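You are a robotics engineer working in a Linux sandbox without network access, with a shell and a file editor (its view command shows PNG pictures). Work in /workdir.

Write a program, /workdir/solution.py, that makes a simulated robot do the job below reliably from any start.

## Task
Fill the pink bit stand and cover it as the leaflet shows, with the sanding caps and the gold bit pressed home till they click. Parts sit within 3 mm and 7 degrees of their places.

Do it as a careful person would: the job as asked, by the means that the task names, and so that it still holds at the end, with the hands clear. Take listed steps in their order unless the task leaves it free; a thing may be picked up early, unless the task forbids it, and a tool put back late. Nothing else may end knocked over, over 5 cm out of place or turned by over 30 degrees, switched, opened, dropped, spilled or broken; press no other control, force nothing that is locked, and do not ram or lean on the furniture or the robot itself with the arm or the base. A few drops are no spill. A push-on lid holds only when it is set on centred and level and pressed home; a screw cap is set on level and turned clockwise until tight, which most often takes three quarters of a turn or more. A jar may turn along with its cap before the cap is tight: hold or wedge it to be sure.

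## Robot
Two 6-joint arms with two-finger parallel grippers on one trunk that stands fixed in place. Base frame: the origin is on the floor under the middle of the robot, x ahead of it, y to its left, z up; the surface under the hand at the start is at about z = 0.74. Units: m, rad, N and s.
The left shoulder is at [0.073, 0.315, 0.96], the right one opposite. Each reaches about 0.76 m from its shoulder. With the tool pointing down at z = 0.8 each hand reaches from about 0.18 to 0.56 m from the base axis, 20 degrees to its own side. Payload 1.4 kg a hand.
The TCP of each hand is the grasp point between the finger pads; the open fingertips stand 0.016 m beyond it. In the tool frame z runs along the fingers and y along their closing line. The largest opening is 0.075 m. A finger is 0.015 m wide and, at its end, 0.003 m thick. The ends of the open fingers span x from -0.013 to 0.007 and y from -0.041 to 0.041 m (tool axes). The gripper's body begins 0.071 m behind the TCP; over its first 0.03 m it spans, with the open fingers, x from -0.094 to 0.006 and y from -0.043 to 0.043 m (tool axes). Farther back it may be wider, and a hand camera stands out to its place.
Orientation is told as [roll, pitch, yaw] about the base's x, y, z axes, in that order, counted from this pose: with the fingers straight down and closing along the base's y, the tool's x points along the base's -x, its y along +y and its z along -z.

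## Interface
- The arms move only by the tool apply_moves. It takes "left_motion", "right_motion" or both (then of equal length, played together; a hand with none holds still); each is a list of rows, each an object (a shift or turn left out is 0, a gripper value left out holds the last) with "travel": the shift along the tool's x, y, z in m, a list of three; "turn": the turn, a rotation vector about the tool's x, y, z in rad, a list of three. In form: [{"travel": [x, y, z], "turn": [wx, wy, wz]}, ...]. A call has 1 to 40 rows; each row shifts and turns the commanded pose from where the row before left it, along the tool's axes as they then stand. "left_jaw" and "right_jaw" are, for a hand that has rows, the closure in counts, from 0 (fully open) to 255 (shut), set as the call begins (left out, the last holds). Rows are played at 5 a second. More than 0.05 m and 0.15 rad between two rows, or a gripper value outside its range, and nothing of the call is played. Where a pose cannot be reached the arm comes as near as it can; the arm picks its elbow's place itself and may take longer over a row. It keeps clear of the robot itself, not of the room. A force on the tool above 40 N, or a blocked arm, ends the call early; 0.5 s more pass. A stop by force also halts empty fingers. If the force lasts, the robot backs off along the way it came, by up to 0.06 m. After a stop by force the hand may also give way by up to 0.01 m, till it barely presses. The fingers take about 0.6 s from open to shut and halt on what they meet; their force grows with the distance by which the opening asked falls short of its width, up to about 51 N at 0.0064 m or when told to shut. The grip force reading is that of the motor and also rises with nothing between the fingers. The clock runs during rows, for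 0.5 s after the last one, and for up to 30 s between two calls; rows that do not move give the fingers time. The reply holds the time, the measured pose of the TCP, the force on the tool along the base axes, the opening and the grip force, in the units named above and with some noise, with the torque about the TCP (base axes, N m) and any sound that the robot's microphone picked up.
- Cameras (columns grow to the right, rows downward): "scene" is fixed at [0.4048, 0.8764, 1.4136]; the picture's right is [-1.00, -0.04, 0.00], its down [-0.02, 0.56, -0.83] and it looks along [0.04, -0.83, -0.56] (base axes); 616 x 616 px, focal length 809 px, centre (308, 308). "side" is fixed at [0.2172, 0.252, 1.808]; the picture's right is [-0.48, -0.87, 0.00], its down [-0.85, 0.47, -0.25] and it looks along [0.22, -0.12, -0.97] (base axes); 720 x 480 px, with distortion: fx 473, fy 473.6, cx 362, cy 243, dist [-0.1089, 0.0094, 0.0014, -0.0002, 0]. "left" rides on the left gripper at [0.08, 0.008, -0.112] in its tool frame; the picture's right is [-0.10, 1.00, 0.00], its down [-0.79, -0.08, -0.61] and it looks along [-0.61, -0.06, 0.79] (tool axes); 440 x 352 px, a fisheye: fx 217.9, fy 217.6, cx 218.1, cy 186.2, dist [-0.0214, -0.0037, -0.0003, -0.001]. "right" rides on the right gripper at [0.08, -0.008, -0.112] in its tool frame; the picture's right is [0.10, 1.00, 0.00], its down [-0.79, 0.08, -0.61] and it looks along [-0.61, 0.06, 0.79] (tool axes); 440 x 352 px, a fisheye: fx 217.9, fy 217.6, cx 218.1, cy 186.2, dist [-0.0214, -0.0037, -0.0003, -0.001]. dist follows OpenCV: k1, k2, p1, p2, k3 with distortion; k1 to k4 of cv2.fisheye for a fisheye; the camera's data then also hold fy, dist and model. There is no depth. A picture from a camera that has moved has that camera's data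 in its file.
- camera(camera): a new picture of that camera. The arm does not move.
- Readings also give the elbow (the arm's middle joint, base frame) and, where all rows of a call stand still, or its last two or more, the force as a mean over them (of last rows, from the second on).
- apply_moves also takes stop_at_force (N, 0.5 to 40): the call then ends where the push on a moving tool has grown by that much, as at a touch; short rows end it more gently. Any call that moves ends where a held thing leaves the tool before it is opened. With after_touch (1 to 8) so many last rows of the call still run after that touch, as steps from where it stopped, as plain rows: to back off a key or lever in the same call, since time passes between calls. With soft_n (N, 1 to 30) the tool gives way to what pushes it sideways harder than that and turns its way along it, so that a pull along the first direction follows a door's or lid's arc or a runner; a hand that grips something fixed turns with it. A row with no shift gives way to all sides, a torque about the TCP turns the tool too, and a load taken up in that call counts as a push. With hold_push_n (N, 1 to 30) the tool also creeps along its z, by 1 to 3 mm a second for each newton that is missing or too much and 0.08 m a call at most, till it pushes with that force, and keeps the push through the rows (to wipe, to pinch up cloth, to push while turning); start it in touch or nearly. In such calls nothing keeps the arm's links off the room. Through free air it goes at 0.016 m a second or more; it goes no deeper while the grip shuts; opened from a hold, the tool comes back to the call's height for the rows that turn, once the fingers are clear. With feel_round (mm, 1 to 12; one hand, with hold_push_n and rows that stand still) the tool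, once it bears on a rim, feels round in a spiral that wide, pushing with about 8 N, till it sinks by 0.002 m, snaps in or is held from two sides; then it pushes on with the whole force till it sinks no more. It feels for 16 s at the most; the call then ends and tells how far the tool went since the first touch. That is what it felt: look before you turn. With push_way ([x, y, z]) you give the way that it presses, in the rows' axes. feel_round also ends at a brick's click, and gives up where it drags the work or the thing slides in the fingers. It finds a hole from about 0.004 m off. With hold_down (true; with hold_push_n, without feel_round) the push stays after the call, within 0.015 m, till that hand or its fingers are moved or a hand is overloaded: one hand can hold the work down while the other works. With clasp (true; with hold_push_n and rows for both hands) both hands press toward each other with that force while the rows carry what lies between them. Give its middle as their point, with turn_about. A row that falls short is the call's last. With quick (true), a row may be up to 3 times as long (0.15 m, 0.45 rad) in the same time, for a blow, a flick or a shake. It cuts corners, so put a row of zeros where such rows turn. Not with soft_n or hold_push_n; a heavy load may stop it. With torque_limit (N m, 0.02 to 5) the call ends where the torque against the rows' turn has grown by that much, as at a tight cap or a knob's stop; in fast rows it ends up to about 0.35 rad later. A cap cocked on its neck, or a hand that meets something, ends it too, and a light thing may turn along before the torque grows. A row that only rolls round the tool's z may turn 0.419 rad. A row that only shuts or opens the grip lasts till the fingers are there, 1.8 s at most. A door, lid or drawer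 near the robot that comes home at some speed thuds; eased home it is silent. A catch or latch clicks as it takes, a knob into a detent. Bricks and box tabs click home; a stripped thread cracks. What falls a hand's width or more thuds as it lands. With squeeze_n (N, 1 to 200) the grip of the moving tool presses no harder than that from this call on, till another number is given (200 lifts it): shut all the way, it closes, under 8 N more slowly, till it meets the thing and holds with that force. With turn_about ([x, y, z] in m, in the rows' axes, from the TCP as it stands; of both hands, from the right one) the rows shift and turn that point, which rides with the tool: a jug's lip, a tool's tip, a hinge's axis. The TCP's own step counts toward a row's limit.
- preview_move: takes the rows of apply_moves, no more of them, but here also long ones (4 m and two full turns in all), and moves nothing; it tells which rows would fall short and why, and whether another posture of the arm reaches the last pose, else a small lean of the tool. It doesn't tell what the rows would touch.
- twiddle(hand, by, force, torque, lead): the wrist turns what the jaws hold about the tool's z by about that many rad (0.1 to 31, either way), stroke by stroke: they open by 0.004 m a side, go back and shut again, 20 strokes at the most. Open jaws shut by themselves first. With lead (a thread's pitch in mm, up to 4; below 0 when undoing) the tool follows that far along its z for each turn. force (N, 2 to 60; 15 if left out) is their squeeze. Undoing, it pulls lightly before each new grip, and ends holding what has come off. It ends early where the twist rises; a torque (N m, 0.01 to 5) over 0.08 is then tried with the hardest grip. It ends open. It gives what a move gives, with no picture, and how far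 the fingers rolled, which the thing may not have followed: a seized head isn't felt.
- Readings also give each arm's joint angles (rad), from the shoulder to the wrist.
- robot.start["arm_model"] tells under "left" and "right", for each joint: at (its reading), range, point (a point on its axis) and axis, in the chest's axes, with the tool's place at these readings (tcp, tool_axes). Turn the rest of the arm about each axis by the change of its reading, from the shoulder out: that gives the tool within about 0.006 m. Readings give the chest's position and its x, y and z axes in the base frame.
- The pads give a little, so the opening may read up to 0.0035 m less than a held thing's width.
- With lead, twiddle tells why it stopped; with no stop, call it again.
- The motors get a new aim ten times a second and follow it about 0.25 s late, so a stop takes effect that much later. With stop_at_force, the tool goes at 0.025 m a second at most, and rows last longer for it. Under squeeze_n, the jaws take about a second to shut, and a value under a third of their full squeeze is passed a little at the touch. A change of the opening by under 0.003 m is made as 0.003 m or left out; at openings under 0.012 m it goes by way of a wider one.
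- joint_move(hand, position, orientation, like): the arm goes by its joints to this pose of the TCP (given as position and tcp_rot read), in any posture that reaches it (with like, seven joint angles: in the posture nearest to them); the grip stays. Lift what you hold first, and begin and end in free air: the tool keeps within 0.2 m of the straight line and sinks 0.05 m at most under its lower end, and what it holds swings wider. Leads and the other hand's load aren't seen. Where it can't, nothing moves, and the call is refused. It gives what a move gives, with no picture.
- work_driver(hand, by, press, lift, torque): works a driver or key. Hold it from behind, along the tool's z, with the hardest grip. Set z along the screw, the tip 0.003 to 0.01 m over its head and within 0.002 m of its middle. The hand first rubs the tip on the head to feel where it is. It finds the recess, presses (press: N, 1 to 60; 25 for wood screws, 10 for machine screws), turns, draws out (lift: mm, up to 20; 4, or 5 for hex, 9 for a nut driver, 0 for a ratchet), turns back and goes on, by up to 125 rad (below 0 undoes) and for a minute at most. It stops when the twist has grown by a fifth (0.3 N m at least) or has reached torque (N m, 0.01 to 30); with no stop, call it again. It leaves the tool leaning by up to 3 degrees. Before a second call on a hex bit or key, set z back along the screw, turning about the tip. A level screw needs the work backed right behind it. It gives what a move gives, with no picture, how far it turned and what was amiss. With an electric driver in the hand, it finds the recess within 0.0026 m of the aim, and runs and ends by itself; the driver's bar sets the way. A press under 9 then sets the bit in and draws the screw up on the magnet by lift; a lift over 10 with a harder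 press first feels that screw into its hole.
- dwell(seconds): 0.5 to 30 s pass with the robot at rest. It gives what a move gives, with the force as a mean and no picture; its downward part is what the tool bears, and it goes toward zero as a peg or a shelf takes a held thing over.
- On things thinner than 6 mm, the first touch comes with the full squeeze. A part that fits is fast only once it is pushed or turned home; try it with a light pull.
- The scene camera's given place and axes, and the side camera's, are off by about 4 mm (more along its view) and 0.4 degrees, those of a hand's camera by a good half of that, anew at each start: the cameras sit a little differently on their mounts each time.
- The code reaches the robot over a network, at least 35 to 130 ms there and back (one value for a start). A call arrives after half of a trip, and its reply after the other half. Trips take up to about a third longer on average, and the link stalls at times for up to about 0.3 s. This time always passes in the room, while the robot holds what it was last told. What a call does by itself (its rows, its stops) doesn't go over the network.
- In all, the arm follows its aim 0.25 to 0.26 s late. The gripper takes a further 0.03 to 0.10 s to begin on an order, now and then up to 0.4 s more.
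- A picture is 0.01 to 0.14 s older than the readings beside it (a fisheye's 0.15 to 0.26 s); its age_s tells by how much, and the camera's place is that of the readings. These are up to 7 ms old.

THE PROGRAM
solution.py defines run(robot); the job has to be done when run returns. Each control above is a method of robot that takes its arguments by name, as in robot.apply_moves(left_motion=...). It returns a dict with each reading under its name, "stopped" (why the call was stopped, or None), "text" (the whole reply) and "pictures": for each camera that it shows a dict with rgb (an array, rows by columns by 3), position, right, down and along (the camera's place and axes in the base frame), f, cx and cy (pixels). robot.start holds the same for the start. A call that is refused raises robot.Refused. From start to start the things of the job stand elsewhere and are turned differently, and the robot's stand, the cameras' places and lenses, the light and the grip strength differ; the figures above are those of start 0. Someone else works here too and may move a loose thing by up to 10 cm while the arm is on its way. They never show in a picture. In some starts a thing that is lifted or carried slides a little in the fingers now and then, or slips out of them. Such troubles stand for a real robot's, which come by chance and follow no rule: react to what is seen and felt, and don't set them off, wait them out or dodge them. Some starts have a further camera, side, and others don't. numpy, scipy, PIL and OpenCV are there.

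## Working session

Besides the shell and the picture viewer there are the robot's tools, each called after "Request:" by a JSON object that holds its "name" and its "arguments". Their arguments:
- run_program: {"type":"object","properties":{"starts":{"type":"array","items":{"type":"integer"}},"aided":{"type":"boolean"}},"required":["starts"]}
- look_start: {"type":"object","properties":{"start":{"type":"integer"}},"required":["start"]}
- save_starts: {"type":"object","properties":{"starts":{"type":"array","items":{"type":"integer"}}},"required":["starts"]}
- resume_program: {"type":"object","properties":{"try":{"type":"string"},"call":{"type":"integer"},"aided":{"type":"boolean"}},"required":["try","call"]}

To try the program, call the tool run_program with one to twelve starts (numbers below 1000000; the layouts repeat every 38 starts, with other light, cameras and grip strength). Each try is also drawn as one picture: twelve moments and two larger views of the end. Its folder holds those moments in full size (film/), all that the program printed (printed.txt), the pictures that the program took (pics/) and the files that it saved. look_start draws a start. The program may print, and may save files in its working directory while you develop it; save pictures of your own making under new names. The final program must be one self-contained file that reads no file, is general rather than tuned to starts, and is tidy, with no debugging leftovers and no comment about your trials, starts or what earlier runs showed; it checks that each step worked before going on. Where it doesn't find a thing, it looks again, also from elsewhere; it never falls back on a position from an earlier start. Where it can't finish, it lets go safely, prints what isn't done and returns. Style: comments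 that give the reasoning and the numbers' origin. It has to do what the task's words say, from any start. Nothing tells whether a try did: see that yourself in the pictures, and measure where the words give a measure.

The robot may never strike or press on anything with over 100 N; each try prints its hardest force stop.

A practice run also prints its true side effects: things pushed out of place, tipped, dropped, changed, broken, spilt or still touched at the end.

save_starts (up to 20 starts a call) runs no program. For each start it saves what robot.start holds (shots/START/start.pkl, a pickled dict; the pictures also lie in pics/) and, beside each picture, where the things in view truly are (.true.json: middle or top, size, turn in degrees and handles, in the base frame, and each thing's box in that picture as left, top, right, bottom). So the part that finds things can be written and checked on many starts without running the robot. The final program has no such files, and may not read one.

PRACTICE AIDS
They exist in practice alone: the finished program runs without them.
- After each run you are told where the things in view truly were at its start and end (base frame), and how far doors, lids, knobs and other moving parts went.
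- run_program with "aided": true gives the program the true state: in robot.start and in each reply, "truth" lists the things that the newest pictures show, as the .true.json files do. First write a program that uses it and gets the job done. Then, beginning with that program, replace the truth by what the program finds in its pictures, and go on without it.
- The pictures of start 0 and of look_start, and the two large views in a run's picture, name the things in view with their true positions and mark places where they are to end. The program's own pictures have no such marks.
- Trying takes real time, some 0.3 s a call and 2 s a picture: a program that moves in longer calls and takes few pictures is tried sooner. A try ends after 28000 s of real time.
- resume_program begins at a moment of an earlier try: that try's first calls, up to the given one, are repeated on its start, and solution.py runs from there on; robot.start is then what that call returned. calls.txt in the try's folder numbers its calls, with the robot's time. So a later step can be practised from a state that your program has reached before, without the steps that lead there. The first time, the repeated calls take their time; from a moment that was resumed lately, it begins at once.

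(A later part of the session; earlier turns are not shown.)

```bash
cd /workdir; cat src/f_rig.py; cat src/a_base.py
```

```text
from e_room import *


# ---------------------------------------------------------------- moving and looking

class Setback(Exception):
    """A step did not work; the job takes stock and tries again."""


def attempt(action, *args):
    """Do something; returns whether it worked."""
    try:
        action(*args)
        return True
    except Setback as setback:
        print("Setback:", setback)
        DEV.log("!!!!! SETBACK", setback)  #DEV
        return False


def persist(action, *args):
    return any(attempt(action, *args) for _ in range(3))


NO_LOAD = np.zeros((0, 4))
# Out at the side, where a hand is in nobody's way.
PARKED = {hand: placed(tool_axes(side * 10 * DEG, 20 * DEG), np.array([0.27, side * 0.45, 0.96]))
          for hand, side in (("left", 1), ("right", -1))}
FIRM, GENTLE = 200, 25             # squeezes in N: no limit, and what a thin cap bears
TRAVEL_ROOM = 0.02                 # the tool cuts corners by about this much at full speed


def hand_clouds(pose, opening):
    """A hand as convex pieces: each finger in two (its flare is hollow), then the boxes."""
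    points = hand_points(opening)
    fingers, boxes = points[:-27 * len(HAND_BOXES)], points[-27 * len(HAND_BOXES):]
    pieces = [fingers[(side * fingers[:, 1] > 0) & part]
              for side in (-1, 1) for part in (fingers[:, 2] > -0.034, fingers[:, 2] < -0.03)]
    return [carry(pose, p) for p in pieces + np.split(boxes, len(HAND_BOXES))]


def ball_cloud(balls):
    corners = unit(np.array(np.meshgrid(*[(-1, 0, 1)] * 3)).reshape(3, -1).T)
    return (balls[:, None, :3] + balls[:, None, 3:] * corners).reshape(-1, 3)


class Rig:
    """Both arms. Poses are true ones, in the world's frame; only the rows go by the motors' readings."""

    def __init__(self, robot):
        self.robot, self.reply = robot, robot.start
        self.tracker = Tracker()
        self.arms = self.tracker.arms
        self.aim = {hand: reading_pose(self.reply, hand) for hand in HANDS}     # what is commanded
        self.q = {hand: self.arms[hand].read_angles(self.aim[hand]) for hand in HANDS}
        self.gain = {hand: np.ones(3) for hand in HANDS}
        self.clicks = 0                    # how many have been heard
        for hand in HANDS:
            self.arms[hand].mount = inverse(self.aim[hand]) @ View(hand, robot.start["pictures"][hand]).told
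        self.tracker.apply(0)

    def pose(self, hand):
        return self.arms[hand].pose(self.q[hand])

    def opening(self, hand):
        return max(round(self.reply[hand + "_opening"], 4), 1e-4)

    def play(self, hand, postures, hold=1, jaw=None, **options):
        """Command the postures, one to a row, and stay at the last one for some more rows."""
        arm = self.arms[hand]
        poses = [arm.read_pose(limited(q, arm.read_angles(self.aim[hand]))) for q in postures]
        poses += (poses or [self.aim[hand]])[-1:] * hold
        if jaw is not None:
            options[hand + "_jaw"] = int(round(255 * (1 - min(jaw / WIDE_OPEN, 1))))
        for first in range(0, len(poses), 40):
            chain = [self.aim[hand]] + poses[first:first + 40]
            steps = [twist(inverse(a) @ b) for a, b in zip(chain, chain[1:])]
            rows = [{"travel": s[:3].tolist(), "turn": s[3:].tolist()} for s in steps]
            try:
                self.reply = self.robot.apply_moves(**{hand + "_motion": rows}, **options)
            except self.robot.Refused as refusal:
                raise Setback(f"a move was refused: {refusal}")
            self.aim[hand] = chain[-1]
            self.clicks += sum(line.startswith("heard") and ("snap" in line or "click" in line)
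                               for line in self.reply["text"].splitlines())
            for h in HANDS:
                q = self.arms[h].read_angles(reading_pose(self.reply, h))
                self.tracker.joints_turned(h, q - self.q[h])
                self.q[h] = q
            trouble = self.reply["stopped"] or ("out of reach" in self.reply["text"] and "out of reach")
            if trouble:                      # the robot then goes on from where it is; a stop holds both arms
                for h in HANDS if self.reply["stopped"] else [hand]:
                    self.aim[h] = reading_pose(self.reply, h)
                if len(postures) or self.reply["stopped"]:
                    raise Setback(f"the {hand} arm stopped: {trouble}")

    def push(self, hand):
        """The upward force on the tool; the joints' friction is in it."""
        return self.reply[hand + "_contact_force"][2]

    def jaws(self, hand, opening, **options):
        self.play(hand, [], hold=3, jaw=opening, **options)

    def shut(self, hand, force, rows=5):
        """Even the jolt of the jaws' touch may stop the call, which is then repeated."""
        persist(lambda: self.play(hand, [], hold=rows, jaw=0, squeeze_n=force))
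        DEV.log("  shut", force, self.opening(hand) / MM, self.reply[hand + "_grip_force"], self.reply[hand + "_contact_force"], "t", self.reply["time_s"])  #DEV

    def grasp(self, hand, force):
        """Shut the jaws and return how wide they stay. They first close slowly, which gives the soft arm
        time to centre itself on the thing. On a thin one they may leave out the small step from there
        to the full squeeze of some 50 N, and then need a run-up."""
        self.shut(hand, 6, rows=9)
        self.shut(hand, force)
        if not self.empty(hand) and self.reply[hand + "_grip_force"] < min(force, 50) / 2:
            self.jaws(hand, self.opening(hand) + 4 * MM)
            self.shut(hand, force)
        return self.opening(hand)

    def empty(self, hand):
        """Shut jaws read 0.1 mm. They may also stop 1 mm short, as wide as on a shank, but without force."""
        return self.opening(hand) < (0.5 * MM if self.reply[hand + "_grip_force"] > 2 else 2 * MM)

    def follow(self, hand, path, pace=0.04, **options):
        """Play a finely drawn path, slowly at both ends. What the command is ahead of the arm (its
        sag and friction) is kept, so that the tool does not jump at the start."""
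        arm = self.arms[hand]
        path = path + arm.read_angles(self.aim[hand]) - self.q[hand]
        poses = arm.read_pose(path)
        # A row may hold 0.05 m and 0.15 rad, so a radian counts as a third of a metre.
        way = np.cumsum([0] + [max(d, a / 3) for d, a in map(gap, poses, poses[1:])])
        marks = [0]
        while marks[-1] < way[-1] or len(marks) < 2:
            marks.append(marks[-1] + min(pace, 0.01 + 0.8 * marks[-1], 0.005 + 0.6 * (way[-1] - marks[-1])))
        self.play(hand, np.stack([np.interp(marks[1:], way, joint) for joint in path.T], 1), **options)

    def straight(self, hand, start, goal):
        """Postures along the straight line between two poses."""
        d, a = gap(start, goal)
        steps = np.linspace(0, 1, int(max(d / 0.01, a / 0.05)) + 2)
        return self.arms[hand].angles(np.array([blend(start, goal, t) for t in steps]))

    def move(self, hand, step, pace=0.02, **options):
        """Shift the tool in a straight line. It keeps the orientation that the soft wrist gives it."""
        path = self.straight(hand, self.pose(hand), shifted(self.pose(hand), step))
        if leeway(path).min() < min(leeway(path[0]), 0.02) - 0.02:
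            raise Setback("a straight move is out of reach")
        self.follow(hand, path, pace, **options)

    def bring(self, hand, origin, goal, pace=0.02):
        """Take a point of the tool straight to a place."""
        self.move(hand, goal - carry(self.pose(hand), origin), pace)

    def rise(self, hand, height):
        """Go straight up, as far as the arm can."""
        path = self.straight(hand, self.pose(hand), shifted(self.pose(hand), UP * height))
        free = leeway(path) > min(leeway(path[0]), 0.04) - 0.02
        self.follow(hand, path[:np.cumprod(free).sum()], 0.02)

    def ease(self, hand, aim):
        """Take the command back to where it was before a push. It may be 0.1 m ahead of the soft arm then,
        and the tool would drag on what it presses if it set off any other way."""
        d, a = gap(self.aim[hand], aim)
        ends = self.arms[hand].read_angles(np.array([self.aim[hand], aim]))
        self.play(hand, np.linspace(*ends, int(max(d / 0.008, a / 0.04)) + 2)[1:])

    def settle(self, hand, origin, goal, within=0.7 * MM, tries=4):
        """Correct until a point of the tool is at the goal; returns what is still missing. Friction
        leaves some 0.6 mm at random after each move, so a full correction would only chase that."""
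        for left in range(tries, -1, -1):
            miss = goal - carry(self.pose(hand), origin)
            if norm(miss) < within or not left:
                return miss
            step = 0.8 * miss * min(1, 0.012 / norm(miss))
            self.play(hand, [self.arms[hand].read_angles(shifted(self.aim[hand], step))], hold=0)

    def align(self, hand, goal, origin):
        """Go to a pose nearby, correcting the tool's turn as well as the place of a point of it."""
        for _ in range(4):
            self.follow(hand, self.straight(hand, self.pose(hand), goal), 0.015, hold=0)
            if gap(self.pose(hand), goal)[1] < 0.25 * DEG:
                break
        self.settle(hand, origin, carry(goal, origin), 0.5 * MM)

    def room_for(self, hand, postures, room, opening, load=NO_LOAD):
        """Least distance of the hand and its load (balls in the tool's frame) from anything."""
        poses = self.arms[hand].pose(postures)
        other = arm_balls(self.arms[OTHER[hand]], self.q[OTHER[hand]])
        least = [room.clearance(poses, opening), height_of_hand(poses, opening),
                 ball_gap(arm_balls(self.arms[hand], postures), other)]
        if len(load):
            centres = carry_all(poses, load[:, :3])
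            least.append((np.minimum(room.distance(centres), centres[..., 2] - TABLE) - load[:, 3]).min(1))
        return np.min(least, 0)

    def travel(self, hand, goal, room, load=NO_LOAD, jaw=None):
        """Go to a pose by the joints: directly if that is clear, else over the top or by the side."""
        arm, ends = self.arms[hand], (self.pose(hand), goal)
        opening = round(max(self.opening(hand), jaw or 0), 3)
        DEV.aim(self, hand)  #DEV
        routes = []
        for via in ([], [arm.angles(PARKED[hand])]):
            for lift in (0, 0.03, 0.06, 0.1, 0.15):
                lines = (self.straight(hand, M, shifted(M, UP * np.clip(0.98 - M[2, 3], 0, lift))) for M in ends)
                # Where the wrist can bend no further the tool swings out, and still gains height.
                up, down = (limited(line, line[0]) for line in lines)
                corners = [up[-1], *via, down[-1]]
                legs = [np.linspace(a, b, int(np.abs(b - a).max() / 0.04) + 2) for a, b in zip(corners, corners[1:])]
                path = np.concatenate([up, *legs, down[::-1]])
                clear = self.room_for(hand, path, room, opening, load)
                way = np.r_[0, np.cumsum(norm(np.diff(arm.pose(path)[:, :3, 3], axis=0)))]
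                wanted = np.minimum(np.minimum(clear[0] + way / 4, clear[-1] + (way[-1] - way) / 4), TRAVEL_ROOM)
                wanted[:len(up) - 1], wanted[len(path) - len(down) + 1:] = wanted[0], wanted[-1]
                routes.append(((clear - wanted).min() - 0.02 * len(via), path))
                if (clear - wanted).min() > -2 * MM:
                    return self.follow(hand, path, jaw=jaw, hold=2)
        short, path = max(routes, key=lambda route: route[0])
        if short < -0.8 * TRAVEL_ROOM:
            raise Setback("no clear way for the " + hand + " hand")
        self.follow(hand, path, pace=0.02, jaw=jaw, hold=2)

    def viewpoints(self, hand, target, room, distances):
        """Clear poses from which a hand's camera sees a point above its fingers: (poses, sight lines)."""
        arm = self.arms[hand]
        azimuth, tilt, distance = (a.ravel() for a in np.meshgrid(
            bearing(hand, target) + np.arange(-120, 121, 15) * DEG, np.arange(-35, 61, 12) * DEG, distances))
        # The nearer the point, the higher in the picture it has to be for the fingers to pass over it.
        rise = np.interp(distance, (0.13, 0.2), (36 * DEG, 22 * DEG))
        sight = np.stack([0 * rise, -np.sin(rise), np.cos(rise)], 1) * distance[:, None] @ arm.true_mount[:3, :3].T
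        turns = tool_axes(azimuth, tilt)
        sight = np.einsum("nij,nj->ni", turns[:, :3, :3], sight)
        poses = placed(turns, target - sight, arm.true_mount[:3, 3])
        q = arm.angles(poses)
        # With the elbow nearly straight, the joints' friction reads as a force that can stop a move.
        good = (leeway(q) > 0.12) & (q[:, 2] > LOW_LIMIT[2] + 0.33) & (poses[:, 0, 3] > 0.2)
        good[good] = self.room_for(hand, q[good], room, round(self.opening(hand), 3)) > 0.022
        return poses[good], sight[good]

    def picture(self, hand):
        """A picture of a hand's camera, less its own fingers."""
        view = View(hand, self.robot.camera(camera=hand)["pictures"][hand])
        if self.opening(hand) > WIDE_OPEN - MM:
            self.tracker.see_fingers(view, hand, self.q[hand])
        view.pose = self.tracker.camera(hand, self.q[hand])
        view = view.without(hand_clouds(self.pose(hand), self.opening(hand))[:6], 1)
        self.gain[hand] = view.balance(self.gain[hand])
        return view

    def look(self, hand, marks, covers=()):
        """Take a picture and learn from the landmarks in it. covers are clouds of things that hide them."""
        view, other = self.picture(hand), OTHER[hand]
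        links = arm_balls(self.arms[other], self.q[other])[:6]
        view = view.without(hand_clouds(self.pose(other), self.opening(other)) + [ball_cloud(links)], 4)
        bare = view.without(covers, 2)
        marks = sorted(marks, key=lambda name: -self.tracker.prominence(bare, name))
        view.marks = [name for name in marks if self.tracker.follow(bare, hand, self.q[hand], name)]
        view.pose = self.tracker.camera(hand, self.q[hand])
        return view
import copy

import cv2
import numpy as np
from scipy import ndimage
from scipy.optimize import linear_sum_assignment

MM = 0.001
DEG = np.pi / 180
TABLE = 0.74                       # height of the table top; the world frame is tied to it
EX, EY, UP = np.eye(3)
HANDS = ("left", "right")
OTHER = {"left": "right", "right": "left"}
DOWN_POSE = np.diag([-1.0, 1.0, -1.0])   # tool axes when roll, pitch and yaw read zero
RANDOM = np.random.default_rng(0)


# ---------------------------------------------------------------- geometry

def unit(v):
    v = np.asarray(v, float)
    return v / np.maximum(np.linalg.norm(v, axis=-1, keepdims=True), 1e-12)


def norm(v):
    return np.linalg.norm(v, axis=-1)


def cross(a, b):
    """np.cross without its overhead, which dominates on arrays as small as these."""
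    a, b = np.asarray(a, float), np.asarray(b, float)
    return a[..., [1, 2, 0]] * b[..., [2, 0, 1]] - a[..., [2, 0, 1]] * b[..., [1, 2, 0]]


def rot(v):
    return cv2.Rodrigues(np.array(v, float))[0]


def rotvec(R):
    v = 0.5 * np.array([R[2, 1] - R[1, 2], R[0, 2] - R[2, 0], R[1, 0] - R[0, 1]])
    s, c = np.sqrt(v @ v), 0.5 * (R[0, 0] + R[1, 1] + R[2, 2] - 1)
    if c < -0.99:
        return cv2.Rodrigues(np.ascontiguousarray(R))[0].ravel()
    return v * (np.arctan2(s, c) / s) if s > 1e-12 else v


def angle(a, b):
    return np.arctan2(norm(cross(a, b)), np.sum(np.multiply(a, b), -1))


def across(axis):
    """Two unit vectors square to an axis and to each other."""
    u = unit(cross(axis, EX if abs(axis[0]) < 0.8 else EY))
    return u, cross(axis, u)


def frame(R=None, p=(0, 0, 0)):
    M = np.eye(4)
    if R is not None:
        M[:3, :3] = R
    M[:3, 3] = p
    return M


def flat_frame(x, y, yaw):
    """Frame of a thing that stands on the table."""
    return frame(rot(UP * yaw), (x, y, TABLE))


def inverse(M):
    return frame(M[:3, :3].T, -M[:3, :3].T @ M[:3, 3])


def carry(M, points):
    return np.asarray(points, float) @ M[:3, :3].T + M[:3, 3]


def shifted(M, d):
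    return frame(M[:3, :3], M[:3, 3] + d)


def nudge(v):
    """Small motion from six numbers: shift, then rotation vector."""
    return frame(rot(v[3:]), v[:3])


def twist(M):
    """The six numbers of a small motion."""
    return np.r_[M[:3, 3], rotvec(M[:3, :3])]


def blend(A, B, t):
    turn = rotvec(A[:3, :3].T @ B[:3, :3])
    return frame(A[:3, :3] @ rot(turn * t), A[:3, 3] + (B[:3, 3] - A[:3, 3]) * t)


def gap(A, B):
    """Distance and angle between two poses."""
    return norm(A[:3, 3] - B[:3, 3]), norm(rotvec(A[:3, :3].T @ B[:3, :3]))


def alike(A, B):
    """Whether two frames differ by no more than a landmark's do from picture to picture."""
    distance, turn = gap(A, B)
    return distance < 6 * MM and turn < 4 * DEG


def circle(n):
    a = (np.arange(n) + 0.5) * 2 * np.pi / n
    return np.stack([np.cos(a), np.sin(a), 0 * a], 1)


def grid(xs, ys, z):
    return np.stack(np.broadcast_arrays(np.asarray(xs)[:, None], np.asarray(ys)[None, :], z), -1)


class Box:
    """A box given by two corners in a frame of its own."""

    def __init__(self, low, high, colour=None, M=np.eye(4)):
        self.low, self.high = np.array(low, float), np.array(high, float)
        self.colour, self.M = colour, M

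    def at(self, M):
        return Box(self.low, self.high, self.colour, M @ self.M)

    def local(self, points):
        return (points - self.M[:3, 3]) @ self.M[:3, :3]

    def corners(self):
        pick = np.array([[i, j, k] for i in (0, 1) for j in (0, 1) for k in (0, 1)])
        return carry(self.M, np.where(pick, self.high, self.low))

    def distance(self, points):
        """Signed distance, negative inside."""
        p = self.local(points)
        d = np.maximum(self.low - p, p - self.high)
        return norm(np.maximum(d, 0)) + np.minimum(d.max(-1), 0)

    def entry(self, eye, points):
        """Where the sight lines to the points enter the box (1 = at the point), inf if never."""
        o = self.local(eye)
        d = self.local(points) - o
        d = np.where(np.abs(d) < 1e-9, 1e-9, d)
        a, b = (self.low - o) / d, (self.high - o) / d
        near, far = np.minimum(a, b).max(-1), np.maximum(a, b).min(-1)
        return np.where((near < far) & (far > 0), near, np.inf)


# ---------------------------------------------------------------- pictures

WOOD = np.array([165.0, 135.0, 102.0])   # every picture is balanced to show the table like this
FISHEYE_RIM = 1.03                       # radius of the lit part of a hand's picture, in focal lengths


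class View:
    """One picture with its lens, its corrected pose and the pixels that show the room."""

    def __init__(self, camera, picture):
        self.camera = camera
        self.raw = picture["rgb"]
        self.rgb = self.raw.astype(np.float32)
        self.focal = np.array([picture["f"], picture.get("fy", picture["f"])], float)
        self.centre = np.array([picture["cx"], picture["cy"]], float)
        self.model, self.dist = picture.get("model"), picture.get("dist")
        axes = np.array([picture["right"], picture["down"], picture["along"]], float).T
        u, _, vt = np.linalg.svd(axes)
        self.told = frame(u @ vt, picture["position"])
        self.pose = self.told
        self.free = np.zeros(self.raw.shape[:2], np.uint8)
        self.free[2:-2, 2:-2] = 1
        if self.model == "fisheye":        # its picture is round, and black in the corners
            v, u = np.indices(self.free.shape)
            self.free[np.hypot(u - self.centre[0], v - self.centre[1]) > FISHEYE_RIM * self.focal[0]] = 0
        self.marks = []                    # the landmarks that gave its pose
        self.shared = {}                   # images derived from it, made when first needed

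    @property
    def eye(self):
        return self.pose[:3, 3]

    def seen_from(self, M):
        """The same picture, with its pose given in the frame M."""
        view = copy.copy(self)
        view.pose = inverse(M) @ self.pose
        return view

    def lens(self, c):
        """Pixels of points given in the camera's frame."""
        if self.model == "fisheye":
            r = np.maximum(np.hypot(c[..., 0], c[..., 1]), 1e-9)
            t = np.minimum(np.arctan2(r, c[..., 2]), 1.6)
            t2, k = t * t, self.dist
            xy = c[..., :2] * (t * (1 + t2 * (k[0] + t2 * (k[1] + t2 * (k[2] + t2 * k[3])))) / r)[..., None]
        else:
            xy = c[..., :2] / np.maximum(c[..., 2:], 1e-3)
        return xy * self.focal + self.centre

    def project(self, points):
        return self.lens((points - self.eye) @ self.pose[:3, :3])

    def rays(self, uv):
        """Unit sight lines of pixels, in the world's axes."""
        xy = (np.asarray(uv, float) - self.centre) / self.focal
        if self.model != "fisheye":
            c = unit(np.concatenate([xy, np.ones_like(xy[..., :1])], -1))
        else:
            bent = np.maximum(norm(xy), 1e-9)
            t, k = bent, self.dist
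            for _ in range(5):
                t2 = np.minimum(t * t, 2.5)
                t = bent / (1 + t2 * (k[0] + t2 * (k[1] + t2 * (k[2] + t2 * k[3]))))
            c = np.concatenate([xy * (np.sin(t) / bent)[..., None], np.cos(t)[..., None]], -1)
        return c @ self.pose[:3, :3].T

    def scale(self, points):
        """Pixels per metre at these points."""
        return self.focal[0] / norm(points - self.eye)

    def read(self, uv, image=None, how=cv2.INTER_LINEAR):
        """Values of the picture (or of an image of its size) at pixel positions of any shape."""
        image = self.rgb if image is None else image
        flat = np.asarray(uv, np.float32).reshape(-1, 2)
        n, width = len(flat), min(max(len(flat), 1), 4096)      # remap takes no longer rows
        padded = np.zeros((max(-(-n // width), 1) * width, 2), np.float32)
        padded[:n] = flat
        out = cv2.remap(image, padded.reshape(-1, width, 2), None, how)
        return out.reshape((-1,) + image.shape[2:])[:n].reshape(np.shape(uv)[:-1] + image.shape[2:])

    def shows(self, uv):
        return self.read(uv, self.free, cv2.INTER_NEAREST) > 0

    def without(self, clouds, margin):
        """The same picture, less the convex hulls of some point clouds widened by some pixels."""
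        view = copy.copy(self)
        view.free = self.free.copy()
        for points in clouds:
            c = (points - self.eye) @ self.pose[:3, :3]
            uv = self.lens(c[c[:, 2] > 0.1 * norm(c)])
            if len(uv) >= 3:
                hull = cv2.convexHull(np.round(np.clip(uv, -3000, 3000)).astype(np.int32))
                cv2.fillConvexPoly(view.free, hull, 0)
                if margin:
                    cv2.polylines(view.free, [hull], True, 0, 2 * margin)
        return view

    def balance(self, last_gain):
        """Take out colour cast and exposure, with the bare wood as the reference."""
        uv = self.project(grid(np.arange(0.24, 0.66, 0.006), np.arange(-0.5, 0.55, 0.006), TABLE))
        c = self.read(uv[self.shows(uv)])
        wood = c[(c[:, 0] > 1.02 * c[:, 1]) & (c[:, 0] < 1.45 * c[:, 1]) & (c[:, 1] > 1.1 * c[:, 2])
                 & (c[:, 0] > 60) & (c[:, 0] < 250)]
        gain = WOOD / np.median(wood, 0) if len(wood) > 200 else last_gain
        self.rgb = self.raw.astype(np.float32) * gain.astype(np.float32)
        return gain
```

```bash
cd /workdir; sed -n 1,330p src/k_job.py
```

```text
from j_scene import *


# ---------------------------------------------------------------- the job

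SIZES = ("small", "medium", "large")
STEPS = [("orange", "blue", "green"), ("yellow", "pink", "white"), tuple(size + " mandrel" for size in SIZES),
         tuple(size + " cap" for size in SIZES), ("purple", "red"), ("cover",), ("handpiece",), ("gold",)]
ATTEMPTS = 9                       # for each thing; laying it out to take it anew uses one up
PIN_RISK = 0.75                    # beyond this the tray is better not held down at all
COVER_SEAT = UP * STAND_BOXES[0].high[2]
CUP_FLOOR = np.array([*CUP[:2], STAND_BOXES[0].high[2]])
COLLET = CUP_FLOOR + UP * make_parts()["handpiece"].length


class Socket:
    """A place in the stand's frame for a part's foot. The foot meets it at the mouth, is surely in from
    one depth on, is let go at another and comes to rest at a third. play scales the search for it."""

    def __init__(self, mouth, sure, let_go, rest, play=MM):
        self.mouth, self.sure, self.let_go, self.play = mouth, sure, let_go, play
        self.seat = frame(None, mouth - UP * rest)


class Job:
    def __init__(self, robot):
        self.rig = Rig(robot)
        self.scene = Scene(self.rig)
        self.tracker, self.parts = self.rig.tracker, self.scene.parts
        self.done, self.doubts = set(), []
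        self.tried = {name: [] for step in STEPS for name in step}      # grasps, so that the next differs
        self.bias = dict.fromkeys(HANDS, np.array([-0.5 * MM, 0]))       # where holes have turned out to be
        self.collet = COLLET               # the handpiece's top, in the stand's frame
        self.part = self.grip = None       # what is held, and how
        self.pinning = self.unloaded = None        # the hand that holds the tray down, and its command before
        self.cover_seat = None             # the one of its two like places that the held cover is to take

    def stand(self):
        return self.tracker.body("stand")

    def socket(self, part):
        """The holes have a cone from 1 mm over the block's top to 1 mm under it. A cap comes to rest on
        its mandrel's collar, and the mandrel tapers for its top 4 mm."""
        if part.name in HOLES:
            return Socket(HOLES[part.name] + UP * MM, 6.5 * MM, 11 * MM, HOLE_DEPTH + MM)
        if part.is_cap:
            mandrel = self.parts[part.name.replace("cap", "mandrel")]
            shaft = mandrel.length - mandrel.profile[0, 0]
            top = HOLES[mandrel.name] + UP * (mandrel.length - HOLE_DEPTH)
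            return Socket(top, 6 * MM, min(shaft - 2.5 * MM, 12 * MM), shaft, 1.3 * MM)
        if part.name == "handpiece":
            depth = CUP[2] - CUP_FLOOR[2]
            return Socket(CUP, 30 * MM, depth - MM, depth, 1.6 * MM)
        return Socket(self.collet, 6.5 * MM, 11 * MM, HOLE_DEPTH, 1.8 * MM)

    def goal(self, part):
        """The part's frame when it is let go, and the loose things to keep clear of then."""
        socket = self.socket(part)
        below = self.parts.get(part.name.replace("cap", "mandrel"))
        return self.stand() @ frame(None, socket.mouth - UP * socket.let_go), self.scene.loose(part, below)

    def onward(self, part):
        goal, loose = self.goal(part)
        return {hand: goal_risks(self.rig.arms[hand], part, goal, self.scene.fixed(), loose) for hand in HANDS}

    # ------------------------------------------------------------ taking and laying down

    def in_tray(self, part):
        """Whether a bit's foot is in the tray's block."""
        foot = carry(inverse(self.tracker.body("tray")), part.point(0))
        return bool(part.is_bit and part.axis[2] > 0.6 and TRAY_BOXES[1].distance(foot) < 0.5 * MM)

    def wedged(self, part):
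        """Whether a bit sticks in the tray's block beside the holes, or has withstood a plain pull."""
        neck = carry(inverse(self.tracker.body("tray")), part.point(HOLE_DEPTH))
        return self.in_tray(part) and bool(norm((TRAY_HOLES - neck)[:, :2]).min() > 2 * MM or self.tried[part.name])

    def kin(self, part):
        """The parts that are still to be placed and differ from this one only by their size."""
        return [p for p in self.parts.values() if p.colour == part.colour and p.name not in self.scene.seats]

    def plan(self, part, onward=None, ignored=()):
        """At a wedged bit the nearer hand pulls, as one at full stretch is too soft, and the other holds
        the tray down if there is room for it."""
        arms, fixed, loose = self.rig.arms, self.scene.fixed(), self.scene.loose(*ignored)
        near, far = sorted(HANDS, key=lambda hand: norm(part.centre - SHOULDER[hand]))
        wedged = self.wedged(part)

        def grasp(hand, loose):
            later = onward and onward[hand]
            return best_grasp(arms[hand], hand, part, later, fixed, loose, self.tried[part.name], wedged)

        plan = grasp(near, loose)
        if not wedged:
            in_reach = norm(part.centre - SHOULDER[far]) < 0.8
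            return min(plan, grasp(far, loose) if in_reach else Plan(), key=lambda plan: plan.risk)
        pin = best_pin(arms[far], far, self.tracker.body("tray"), part, fixed, loose)
        if pin.risk < PIN_RISK:
            holder = arm_balls(arms[far], arms[far].angles(pin.pose)) + (0, 0, 0, 4 * MM)
            beside = grasp(near, Room([], [loose.balls, holder]))
            if pin.risk + beside.risk - plan.risk < PIN_RISK:
                beside.pin, plan = pin, beside
        plan.wedged = True
        return plan

    def choose(self, part):
        """The least risky next move: take the part to its goal, lay it out, or lay out one that is in
        its way. Returns the part to take, the grasp, and whether it is for the goal."""
        direct = self.plan(part, self.onward(part))
        options = [(direct.risk, part, direct, True)]
        if direct.risk > 0.17 and part.name != "handpiece":
            aside = self.plan(part)
            options.append((aside.risk + 0.1, part, aside, False))
        for other in self.parts.values():
            if (min(o[0] for o in options) > 0.3 and other is not part and other.centre is not None
                    and other.name not in self.scene.seats and norm(other.centre - part.centre) < 0.05):
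                first = self.plan(other)
                options.append((first.risk + self.plan(part, None, [other]).risk + 0.1, other, first, False))
        DEV.log("options", [(round(o[0], 2), o[1].name, o[3]) for o in options])  #DEV
        risk, *choice = min(options, key=lambda option: option[0])
        if risk > 1:
            raise Setback("no way to take the " + part.name)
        return choice

    def hold(self, part, grip):
        self.part, self.grip = part, grip
        self.scene.loads[grip.hand] = part.balls(grip.held)

    def drop(self):
        """The hand no longer has its load; it will be looked for from under the fingers on."""
        hand = self.grip.hand
        if self.part and self.part.centre is None:
            self.part.lose(np.r_[self.rig.pose(hand)[:2, 3], TABLE + 0.01])
        self.scene.loads[hand], self.part, self.grip = NO_LOAD, None, None

    def descend(self, hand, origin, goal):
        """Come down on a place from over it; the last stretch is short, so that it is straight. Returns
        by how much the place is missed."""
        for height, tries in ((0.012, 3), (0, 2)):
            self.rig.bring(hand, origin, goal + UP * height)
            miss = self.rig.settle(hand, origin, goal + UP * height, tries=tries)
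        return norm(miss)

    def pin_tray(self, pin):
        rig, scene, tray = self.rig, self.scene, self.tracker.body("tray")
        scene.stow(OTHER[pin.hand])
        rig.travel(pin.hand, shifted(pin.pose, UP * 0.04), scene.room(), jaw=0)
        scene.look(pin.hand)
        if not alike(tray, self.tracker.body("tray")):
            raise Setback("the tray is no longer where it was")
        self.descend(pin.hand, THUMB, carry(pin.pose, THUMB))
        self.pinning, self.unloaded = pin.hand, rig.aim[pin.hand]
        self.press(pin.hand, THUMB, 16, rig.clicks, step=5 * MM)

    def unpin(self):
        """The hand that holds the tray leaves last, as it lies under the other."""
        hand, self.pinning = self.pinning, None
        if hand:
            self.scene.stow(OTHER[hand])
            self.rig.ease(hand, self.unloaded)
            self.rig.rise(hand, 0.04)

    def draw_out(self, hand):
        """A wedged shank withstands a jerk, in which the head only slides in the fingers, but it yields to
        a steady pull of 10 N by some 0.1 mm a second. The hand's camera tells how far the tray comes along;
        the first 2 mm of that are the arm's flexing. A tray that is not held down lifts at about 3 N.
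        The head may creep in the fingers all the same, so the bit counts as free only when the hand has
        drawn the lengths of both head and hole, and the tray is seen to stay behind."""
        rig, tray = self.rig, self.tracker.body("tray")
        start, spot, lift = carry(rig.pose(hand), PINCH), None, 0
        pace = max(2.5 / len(self.tried[self.part.name]), 0.9) * MM        # each new try is more patient
        for _ in range(220):
            seen = self.scene.sight_tray(hand, tray)
            if seen is not None:
                tray, spot = seen, carry(inverse(seen), start) if spot is None else spot
                lift = (carry(tray, spot) - start)[2]
            drawn = (carry(rig.pose(hand), PINCH) - start)[2] - lift
            DEV.draw(self, lift, drawn, tray)  #DEV
            if seen is not None and drawn > 40 * MM:
                return
            if seen is None and (drawn > 60 * MM or not self.pinning):
                raise Setback("the tray is out of sight")
            allowed = min((7 if self.pinning else 3.5) * MM - lift, (rig.push(hand) + 13) * 0.5 * MM)
            if allowed < 1.5 * MM and drawn > HOLE_DEPTH + 10 * MM:        # the head has crept too far
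                break
            rig.move(hand, UP * np.clip(allowed, -2 * MM, pace), hold=38)
            self.still_held()
        raise Setback("the pull does not free the " + self.part.name)

    def lift_out(self, hand, step):
        """Even a bit that stands straight in its hole may jam in it and take the tray along. The camera
        tells the tray's height to 2 mm."""
        tray = self.tracker.body("tray")
        spot = carry(inverse(tray), carry(self.rig.pose(hand), PINCH))
        self.rig.move(hand, step, 0.01)
        seen = self.scene.sight_tray(hand, tray)
        DEV.log("   tray lift", None if seen is None else (carry(seen, spot) - carry(tray, spot)) / MM)  #DEV
        if seen is None or (carry(seen, spot) - carry(tray, spot))[2] > 7 * MM:
            raise Setback("the tray comes along")

    def take(self, part, plan):
        rig, scene, hand, height = self.rig, self.scene, plan.hand, way_down(part)[-1]
        DEV.plan("take", part, plan)  #DEV
        self.tried[part.name].append(plan.pose)
        scene.stow(OTHER[hand])
        if plan.pin: DEV.log("pin", plan.pin.risk, (carry(plan.pin.pose, THUMB) - part.centre) / MM, plan.pin.pose[:3, 2])  #DEV
        if plan.pin:
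            self.pin_tray(plan.pin)
        rig.travel(hand, shifted(plan.pose, UP * height), scene.room(), jaw=plan.opening)
        shift = scene.recheck(part, hand)
        miss = self.descend(hand, PINCH, carry(plan.pose, PINCH) + shift)
        DEV.log("miss", (carry(plan.pose, PINCH) + shift - carry(rig.pose(hand), PINCH)) / MM, "push", rig.push(hand))  #DEV
        DEV.snap(hand, "down", scene)  #DEV
        self.tracker.loosen("tray", TOUCHED * (6 if plan.wedged else 1))
        if miss > 4 * MM:                      # in free air it is under 2.5 mm
            raise Setback("the fingers do not get round the " + part.name)
        width = rig.grasp(hand, GENTLE if part.is_cap else FIRM)
        DEV.log("width", width / MM, "planned", round(plan.width / MM, 1))  #DEV
        # It may be another size than it was taken for, or have turned in the fingers. The pads give by 2 mm.
        sizes = np.ravel([(plan.width, 2 * p.radius, 2 * p.collar, p.length) for p in self.kin(part)])
        if rig.empty(hand) or not (np.abs(width - sizes + 0.2 * MM).min() < 2 * MM or part.is_bit and width < plan.width):
            scene.ghosts.append(part.centre)
            rig.jaws(hand, max(plan.opening, width + LET_GO))
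            raise Setback("the fingers did not close on the " + part.name)
        in_tray = self.in_tray(part)
        step = 0.6 * height * (part.axis if part.is_bit and part.axis[2] > 0.8 else UP)      # out of its hole
        part.lose(part.centre)
        self.hold(part, plan)
        if not in_tray:
            rig.move(hand, step, 0.01)
        elif not (attempt(self.draw_out, hand) if plan.wedged else attempt(self.lift_out, hand, step)):
            self.let_go()
            raise Setback("the " + part.name + " has to be taken anew")
        rig.rise(hand, 0.55 * height)
        self.unpin()
        self.still_held()

    def still_held(self):
        if self.rig.empty(self.grip.hand):
            raise Setback("it slipped out of the fingers")

    def lay_out(self):
        """Put the held part on the bare end of the table, pointing the way that suits its goal."""
        rig, scene, part, grip = self.rig, self.scene, self.part, self.grip
        later = {hand: risks[SLANTS.searchsorted(54 * DEG)] for hand, risks in self.onward(part).items()}
        marks = np.array([self.tracker.body(name)[:3, 3] for name in ("tray", "stand")])
        plan, lying = best_lay(rig.arms, grip, part, later, scene.fixed(), scene.loose(), marks)
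        DEV.plan("lay", part, plan)  #DEV
        if lying is None:
            raise Setback("nowhere to lay the " + part.name)
        scene.stow(OTHER[grip.hand])
        rig.travel(grip.hand, shifted(plan.pose, UP * 0.035), scene.room(), scene.loads[grip.hand])
        scene.look(grip.hand)
        self.descend(grip.hand, PINCH, carry(plan.pose, PINCH))
        rig.jaws(grip.hand, max(plan.opening, rig.opening(grip.hand) + LET_GO))
        rig.rise(grip.hand, 0.045)
        rig.shut(grip.hand, FIRM)
        if not rig.empty(grip.hand):
            raise Setback("the " + part.name + " has stayed between the fingers")
        part.put(lying)
        self.tried[part.name].clear()
        self.drop()

    def measure(self):
        """Show the held part to the other hand. It may turn out to be another size than it was taken for."""
        rig, scene, grip, hand = self.rig, self.scene, self.grip, self.grip.hand
        scene.stow(OTHER[hand])
        width = rig.opening(hand) + MM
        kin = [p for p in self.kin(self.part) if p.radius - 0.6 * MM < width / 2 < max(p.radius, p.collar) + MM]
        for showing, looking in gauge_poses(rig.arms, hand, Room(scene.boxes(), [scene.balls()])):
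            rig.travel(hand, showing, scene.room(), scene.loads[hand])
            rig.travel(OTHER[hand], looking, scene.room(), jaw=0.004)
            picture = rig.picture(OTHER[hand])
            scene.stow(OTHER[hand])
            self.still_held()
            view = side_view(picture, rig.pose(hand), width)
            if not view: DEV.save(picture, "nofingers", width=width, hand=hand)  #DEV
            fits = [(*gauge(view, part, grip.held), part) for part in kin or [self.part] if view]
            share, held, part = max(fits, key=lambda f: f[0] + 0.05 * (f[2] is self.part), default=(0, None, None))
            DEV.gauge(view, fits, grip, width)  #DEV
            if share > 0.5:
                break
        if share <= 0.5:
            raise Setback("how the " + self.part.name + " is held is not to be seen")
        if part is not self.part:
            self.part.centre, self.part.axis = part.centre, part.axis
            part.lose(None)
        grip.held, grip.width, part.gauged = held, width, True
        self.hold(part, grip)

    # ------------------------------------------------------------ putting in

    def sink(self, hand, origin, level, depths):
        """Lower a point of the tool to depths under a level, stage by stage, until it is stopped: it then
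        lags behind the command, by about a millimetre for 2.5 N. Returns the depth reached and the lag."""
        rig = self.rig
        free, asked = rig.push(hand), level - carry(rig.pose(hand), origin)[2]
        for depth in depths:
            rig.move(hand, -UP * (depth - asked), 0.004)
            asked, reached = depth, level - carry(rig.pose(hand), origin)[2]
            if asked - reached > (1.3 * MM if rig.push(hand) > free + 4.5 else 4 * MM):
                break
        return reached, asked - reached

    def watch_goal(self):
        """A picture of the holding hand; returns whether it tells where the goal is. The handpiece
        leans anew whenever it is touched, so its collet is sighted itself."""
        view = self.scene.look(self.grip.hand, self.scene.marks)
        if self.part.name != "gold":
            return bool(view.marks)
        found = find_collet([view], carry(self.stand(), self.collet), 6 * MM)
        if found is not None:
            self.collet = carry(inverse(self.stand()), found)
        return found is not None

    def thread(self, pokes=12):
        """Feel for a hole with the held part's foot. Each poke that is stopped speaks against the ground
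        it touched, and the next goes where the hole is then likeliest. Returns whether it went in.
        The gold bit may also pass beside the handpiece, so it is pressed on until it meets the hole's floor."""
        rig, hand, foot = self.rig, self.grip.hand, self.grip.held[:3, 3]
        gold, play, clicks = self.part.name == "gold", self.socket(self.part).play, rig.clicks
        ahead = unit((rig.pose(hand)[:3, 2] - rig.pose(hand)[:3, 0]) * (1, 1, 0))
        axes = np.array([ahead, cross(UP, ahead)])
        steps = np.arange(-5, 5.1, 0.25)
        spots = grid(steps, steps, 0)[..., :2]
        chance = np.exp(-np.sum((spots / (1.1, 0.9)) ** 2, -1) / 2) + 0.04 * np.exp(-np.sum(spots ** 2, -1) / 12)
        spots = self.bias[hand] + spots * play
        for poke in range(pokes):
            if poke % 3 == 0 or gold:
                self.watch_goal()
```

```bash
cd /workdir; sed -n 330,640p src/k_job.py
```

```text
                self.watch_goal()
            socket = self.socket(self.part)
            mouth = carry(self.stand(), socket.mouth)
            spot = spots.reshape(-1, 2)[ndimage.gaussian_filter(chance, 2).argmax()]
            rig.bring(hand, foot, mouth + spot @ axes + UP * 3.5 * MM)
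            rig.settle(hand, foot, mouth + spot @ axes + UP * 2.5 * MM, 0.5 * play, 3)
            start, unloaded = axes @ (carry(rig.pose(hand), foot) - mouth), rig.aim[hand]
            stages = np.linspace(3 * MM, socket.let_go, int(socket.let_go / (2.8 * MM)) + 1)
            depth, lag = self.sink(hand, foot, mouth[2], stages)
            self.tracker.loosen("stand", TOUCHED / 2)
            end = axes @ (carry(rig.pose(hand), foot) - mouth)
            DEV.log("poke", spot / MM, start / MM, end / MM, "depth", round(depth / MM, 1), "lag", round(lag / MM, 1), "push", rig.push(hand), DEV.truth(self.part, self, carry(rig.pose(hand), foot)))  #DEV
            self.still_held()
            sunk = depth > socket.sure
            if sunk and (not gold or self.press(hand, foot, 30, clicks, HOLE_DEPTH + 3 * MM - depth)):
                self.bias[hand] = self.bias[hand] + 0.3 * (end - self.bias[hand]) * (MM / play) ** 2
                return True
            for touched in (start, end):       # what passes the handpiece's top is 7 mm from its middle
                reach = 4 * MM if sunk else 0.65 * play
                chance *= 1 - 0.7 * np.exp(-np.sum(((spots - touched) / reach) ** 2, -1) / 2)
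            rig.ease(hand, shifted(unloaded, UP * 4.5 * MM))
        return False

    def press(self, hand, origin, most, clicks, way=12 * MM, step=2.2 * MM):
        """Push straight down until more than so many clicks have been heard or the force is reached. The
        soft arm would slide outward under the load, so each step also takes back the drift. Returns
        whether the tool met anything within that way; it may seem to sink by 0.6 mm more for each newton."""
        rig = self.rig
        spot = carry(rig.pose(hand), origin)
        for _ in range(45):
            moved = carry(rig.pose(hand), origin) - spot
            if rig.clicks > clicks or rig.push(hand) > most or norm(moved[:2]) > 6 * MM:
                break
            if -moved[2] > way + 0.6 * MM * max(rig.push(hand), 0):
                return False
            rig.move(hand, -0.9 * moved * (1, 1, 0) - UP * step)
            DEV.log("  press", (carry(rig.pose(hand), origin) - spot) / MM, rig.push(hand), rig.clicks - clicks)  #DEV
        return True

    def thumb(self, hand, top, most, clicks):
        """Press on a point with the shut fingertips, as upright as the arm can hold them there."""
        rig, scene = self.rig, self.scene
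        azimuth, tilt = (a.ravel() for a in np.meshgrid(bearing(hand, top) + np.arange(-90, 91, 15) * DEG, SLANTS))
        poses = placed(tool_axes(azimuth, tilt), top, THUMB)
        under = Room([], [scene.balls()[norm((scene.balls()[:, :3] - top)[:, :2]) > 6 * MM]])
        risks = pose_risks(rig.arms[hand], poses, 0, scene.fixed(), under, (0, 0.02)) + 0.15 * tilt ** 2
        rig.travel(hand, shifted(poses[risks.argmin()], UP * 0.02), scene.room(), jaw=0)
        before = self.stand()
        scene.look(hand, scene.marks)
        top = carry(self.stand() @ inverse(before), top)
        rig.bring(hand, THUMB, top + UP * 4 * MM)
        rig.settle(hand, THUMB, top + UP * 2.5 * MM)
        unloaded = rig.aim[hand]
        self.press(hand, THUMB, most, clicks)
        rig.ease(hand, unloaded)
        rig.rise(hand, 0.03)

    def over_goal(self):
        """Carry the held part to just over its goal. The stand is looked at first from where nothing in
        it can be hit, as it may have been moved."""
        rig, scene, part, grip, hand = self.rig, self.scene, self.part, self.grip, self.grip.hand
        for _ in range(3):
            stand, (goal, loose) = self.stand(), self.goal(part)
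            poses, risks = goal_plan(rig.arms[hand], goal, grip.held, grip.width, scene.fixed(), loose, way_down(part))
            DEV.log("goal risk", risks.min().round(2), "slant", round(slant_of(grip.held) / DEG))  #DEV
            if risks.min() > 0.4:
                raise Setback("the " + part.name + " cannot be put in as it is held")
            over = shifted(poses[risks.argmin()], UP * (self.socket(part).let_go + 0.04))
            rig.travel(hand, over, scene.room(), scene.loads[hand])
            self.still_held()
            if not self.watch_goal():
                scene.find_landmark("stand", OTHER[hand])
                scene.stow(OTHER[hand])
            if alike(stand, self.stand()):
                return rig.bring(hand, grip.held[:3, 3], carry(self.stand(), self.socket(part).mouth) + UP * 0.012)
        raise Setback("the stand does not stay put")

    def put_in(self):
        """Take the held part to its place and let it go there. If it does not go in, it may have moved
        in the fingers, so it is measured again. The handpiece mirrors the room and cannot be measured."""
        rig, hand = self.rig, self.grip.hand
        for _ in range(2):
            if self.part.name != "handpiece":
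                self.measure()
            part, grip = self.part, self.grip
            self.over_goal()
            if self.thread():
                rig.jaws(hand, grip.width + LET_GO)
                part.put(self.stand() @ self.socket(part).seat)
                self.drop()
                rig.rise(hand, way_down(part)[-1])
                return part
            DEV.log("again")  #DEV
            rig.rise(hand, way_down(part)[-1] + 0.015)
        raise Setback("the " + self.part.name + " did not go in")

    def confirm(self, part, hand, clicks):
        """See that a part sits in its place, and press it home if it has to click or is stuck high."""
        scene, seat = self.scene, self.socket(part).seat
        if part.name == "handpiece":
            scene.seats[part.name] = seat
            return self.find_top(hand)
        within = 4 * MM
        if part.name == "gold":                    # it leans to and fro with the handpiece
            seat, within = frame(None, (*CUP[:2], seat[2, 3])), 11 * MM
        must_click = part.is_cap or part.name == "gold"
        for most in (22, 34, 34, 0):
            errors = (scene.seat_error(part, seat, scene.scan(part.centre, count, CLOSE, scene.marks, hand, 45 * DEG), within)
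                      for count in (2, 4))
            error = next((error for error in errors if error is not None), None)
            if error is None:
                raise Setback("the " + part.name + " is not in its place")
            home = self.rig.clicks > clicks if must_click else error[2] < 2.5 * MM
            if home or not most:
                break
            top = carry(self.stand() @ seat, UP * part.length) + error * (1 if part.name == "gold" else (0.5, 0.5, 1))
            self.thumb(hand, top, most if must_click else 8, clicks)
        scene.seats[part.name] = seat
        if not home:
            self.doubts.append("the " + part.name + " is in its place, but not surely home")

    def find_top(self, hand):
        """The handpiece has some play in its cup, so its collet has to be looked for."""
        top = self.scene.locate_collet("stand", COLLET, hand)
        self.collet = carry(inverse(self.stand()), top)

    def install(self, part):
        """One attempt to get a part into its place."""
        if part.name == "handpiece":
            top = self.scene.locate_collet("plate", HOLDER + UP * part.length)
            part.put(frame(None, top - UP * part.length))
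        else:
            self.scene.locate(part)
        part, plan, for_goal = self.choose(part)
        if part.name == "gold" and for_goal:
            self.find_top(plan.hand)
        self.take(part, plan)
        if not for_goal:
            return self.lay_out()
        clicks = self.rig.clicks
        part = self.put_in()
        self.confirm(part, plan.hand, clicks)
        self.done.add(part.name)

    # ------------------------------------------------------------ the cover

    def take_cover(self):
        """Take it by the knob, in a way that also suits one of its two like turns on the stand."""
        rig, scene = self.rig, self.scene
        scene.find_landmark("cover")
        scene.scan(carry(self.tracker.body("cover"), UP * 0.04), 2, (0.2, 0.23), list(LANDMARKS))
        cover, lifts = self.tracker.body("cover"), (0, 0.01, 0.03, 0.12)
        DEV.cover("found", self)  #DEV
        azimuth, tilt, height = (a.ravel() for a in np.meshgrid(SPINS, SLANTS, np.arange(66, 73, 1.5) * MM))
        held = inverse_all(placed(tool_axes(azimuth, tilt), height[:, None] * UP, (0.001, 0, 0.01)))
        own = Room([COVER_BOX]).clearance(inverse_all(held), 0.04)
        keep = (own > 1.5 * MM) & (own < 3.2 * MM)
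        held, poses, fixed = held[keep], cover @ inverse_all(held[keep]), scene.fixed("cover")
        options = []
        for hand in HANDS:
            first = pose_risks(rig.arms[hand], poses, 0.04, fixed, scene.loose(), lifts) + 0.1 * tilt[keep] ** 2
            for turn in (0, np.pi):
                seat = frame(rot(UP * turn), COVER_SEAT)
                goals = self.stand() @ seat @ inverse_all(held)
                risks = first + pose_risks(rig.arms[hand], goals, 0.03, fixed, scene.loose(), (0, 0.08))
                risks += 0.02 * norm(rig.arms[hand].angles(goals, 1) - rig.arms[hand].angles(poses, 1))
                i = risks.argmin()
                options.append((Plan(risks[i], hand, poses[i], 0.04, held[i], 0.018), seat))
        plan, seat = min(options, key=lambda option: option[0].risk)
        DEV.log("cover plan", plan.hand, round(plan.risk, 2), plan.pose[:3, 2].round(2).tolist(), "y in cover", plan.held[1, :3].round(2).tolist())  #DEV
        if plan.risk > 1:
            raise Setback("no way to take the cover")
        scene.stow(OTHER[plan.hand])
        rig.travel(plan.hand, shifted(plan.pose, UP * 0.04), scene.room(), jaw=plan.opening)
        if "cover" not in scene.look(plan.hand, list(LANDMARKS)).marks or gap(cover, self.tracker.body("cover"))[0] > 0.01:
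            raise Setback("the cover is no longer where it was")
        DEV.cover("hover", self)  #DEV
        self.descend(plan.hand, PINCH, carry(self.tracker.body("cover") @ inverse(plan.held), PINCH))
        if abs(rig.grasp(plan.hand, FIRM) - 0.017) > 3 * MM:
            rig.jaws(plan.hand, plan.opening)
            raise Setback("the fingers did not close on the cover's knob")
        self.grip = plan
        rims = np.concatenate([box_balls(Box(COVER_BOX.low, (*COVER_BOX.high[:2], z)), 0.012) for z in (0, 0.059)])
        scene.loads[plan.hand] = moved_balls(plan.held, rims)
        self.cover_seat = seat
        rig.move(plan.hand, UP * 0.02, 0.008)

    def watch_cover(self, both):
        """Measure how the cover is held and where it is, in the same pictures as the stand."""
        grip, hand = self.grip, self.grip.hand
        self.still_held()
        self.tracker.place("cover", self.rig.pose(hand) @ grip.held, IN_HAND)
        views = [self.scene.look(hand, ("stand", "cover"))]
        if both:
            middle = carry(self.tracker.body("cover"), UP * 0.02)
            views += self.scene.scan(middle, 1, (0.2, 0.23, 0.26), ("stand", "cover"), OTHER[hand], 45 * DEG)
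        DEV.cover("watch " + str([v.marks for v in views]), self)  #DEV
        grip.held = inverse(self.rig.pose(hand)) @ self.tracker.body("cover")

    def cover_error(self, seat):
        """How far the cover's lower corners are from their places, at the most: (sideways, up)."""
        corners = COVER_BOX.corners()[::2]
        off = carry(self.tracker.body("cover"), corners) - carry(self.stand() @ seat, corners)
        return norm(off[:, :2]).max(), off[:, 2].max()

    def put_cover(self):
        rig, scene = self.rig, self.scene
        if not self.grip:
            self.take_cover()
        grip, hand, seat, drop = self.grip, self.grip.hand, self.cover_seat, STAND_TOP - COVER_SEAT[2]

        def over(height, aside=0):
            return self.stand() @ frame(None, (0, aside, height)) @ seat @ inverse(grip.held)

        rig.rise(hand, max(TABLE + 0.19 - rig.pose(hand)[2, 3], 0.01))
        self.watch_cover(False)
        rig.travel(hand, over(0.08), scene.room("cover"), scene.loads[hand])
        self.watch_cover(False)
        rig.align(hand, over(0.06), grip.held[:3, 3])
        self.watch_cover(False)
        # Pictures tell least well how it is rolled about its length, so further tries go to the sides.
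        for aside in np.array([0, 0, 1.3, -1.3, 2.4, -2.4]) * MM:
            rig.align(hand, over(drop + 5 * MM, aside), grip.held[:3, 3])
            self.watch_cover(True)
            rig.align(hand, over(drop + 2.5 * MM, aside), grip.held[:3, 3])
            depth, lag = self.sink(hand, grip.held[:3, 3], TABLE + STAND_TOP, np.array([3, 6, 9, 13]) * MM)
            self.watch_cover(True)
            DEV.log("cover depth", depth / MM, lag / MM, np.array(self.cover_error(seat)) / MM)  #DEV
            if self.cover_error(seat)[1] < 8 * MM:         # it is round the block, and can only fall home
                break
            rig.move(hand, UP * (depth + lag + 6 * MM))
        rig.jaws(hand, grip.opening)
        self.drop()
        rig.rise(hand, 0.04)
        if not any(self.cover_sits(seat, hand) for _ in range(2)):
            raise Setback("the cover does not sit")
        scene.marks += ("cover",)
        self.done.add("cover")

    def cover_sits(self, seat, hand):
        self.tracker.place("cover", self.tracker.body("cover"), IN_HAND)
        views = self.scene.scan(carry(self.stand(), UP * 0.03), 3, (0.2, 0.23), ("stand", "cover"), hand)
        DEV.cover("end " + str([v.marks for v in views]) + str(np.array(self.cover_error(seat)) / MM), self)  #DEV
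        return max(self.cover_error(seat)) < 3.5 * MM and any("cover" in view.marks for view in views)

    # ------------------------------------------------------------ the whole

    def get_clear(self):
        """After a setback: raise the hands, and lay down a part that is still held."""
        rig = self.rig
        if self.grip and rig.empty(self.grip.hand):
            self.drop()
        for hand in HANDS:
            if rig.pose(hand)[2, 3] < TABLE + 0.1 and hand != self.pinning:
                rig.rise(hand, 0.04)
        self.unpin()
        if self.part:
            self.lay_out()

    def let_go(self):
        """The last resort: lower what is held until it rests on something, and open."""
        if self.grip:
            hand, level = self.grip.hand, self.rig.pose(self.grip.hand)[2, 3]
            if not self.rig.empty(hand):
                attempt(self.sink, hand, np.zeros(3), level, np.arange(1, max((level - TABLE - TIP) / 0.004, 2)) * 0.004)
            self.rig.jaws(hand, max(self.grip.opening, self.rig.opening(hand) + LET_GO))
            self.drop()
            self.rig.rise(hand, 0.06)

    def ready(self, name):
        """A cap needs its mandrel, and the gold bit the handpiece."""
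        needs = "handpiece" if name == "gold" else name.replace("cap", "mandrel")
        return name not in self.done and (needs == name or needs in self.done)

    def hardship(self, name):
        """Upright parts go first, and those not yet found last: taking one away may bare another."""
        part = self.parts.get(name)
        return 1 if part is None or part.centre is None else 0.5 * (part.axis[2] < 0.8)

    def work(self):
        if not persist(self.scene.survey):
            return
        for step in STEPS:
            spent = dict.fromkeys(step, 0)
            while todo := [name for name in step if self.ready(name) and spent[name] < ATTEMPTS]:
                name = min(todo, key=lambda name: spent[name] // 2 + self.hardship(name))
                spent[name] += 1
                DEV.log("=====", name, spent[name], "t", self.rig.reply["time_s"])  #DEV
                worked = attempt(self.put_cover) if name == "cover" else attempt(self.install, self.parts[name])
                if not worked and not persist(self.get_clear):
                    persist(self.let_go)
            persist(self.let_go)


def run(robot):
    job = Job(robot)
    DEV.job = job  #DEV
    job.work()
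    for hand in HANDS:
        persist(job.scene.stow, hand)
    missing = [name for step in STEPS for name in step if name not in job.done]
    print("Not done: " + ", ".join(missing + job.doubts) if missing or job.doubts else "All is in its place.")
```

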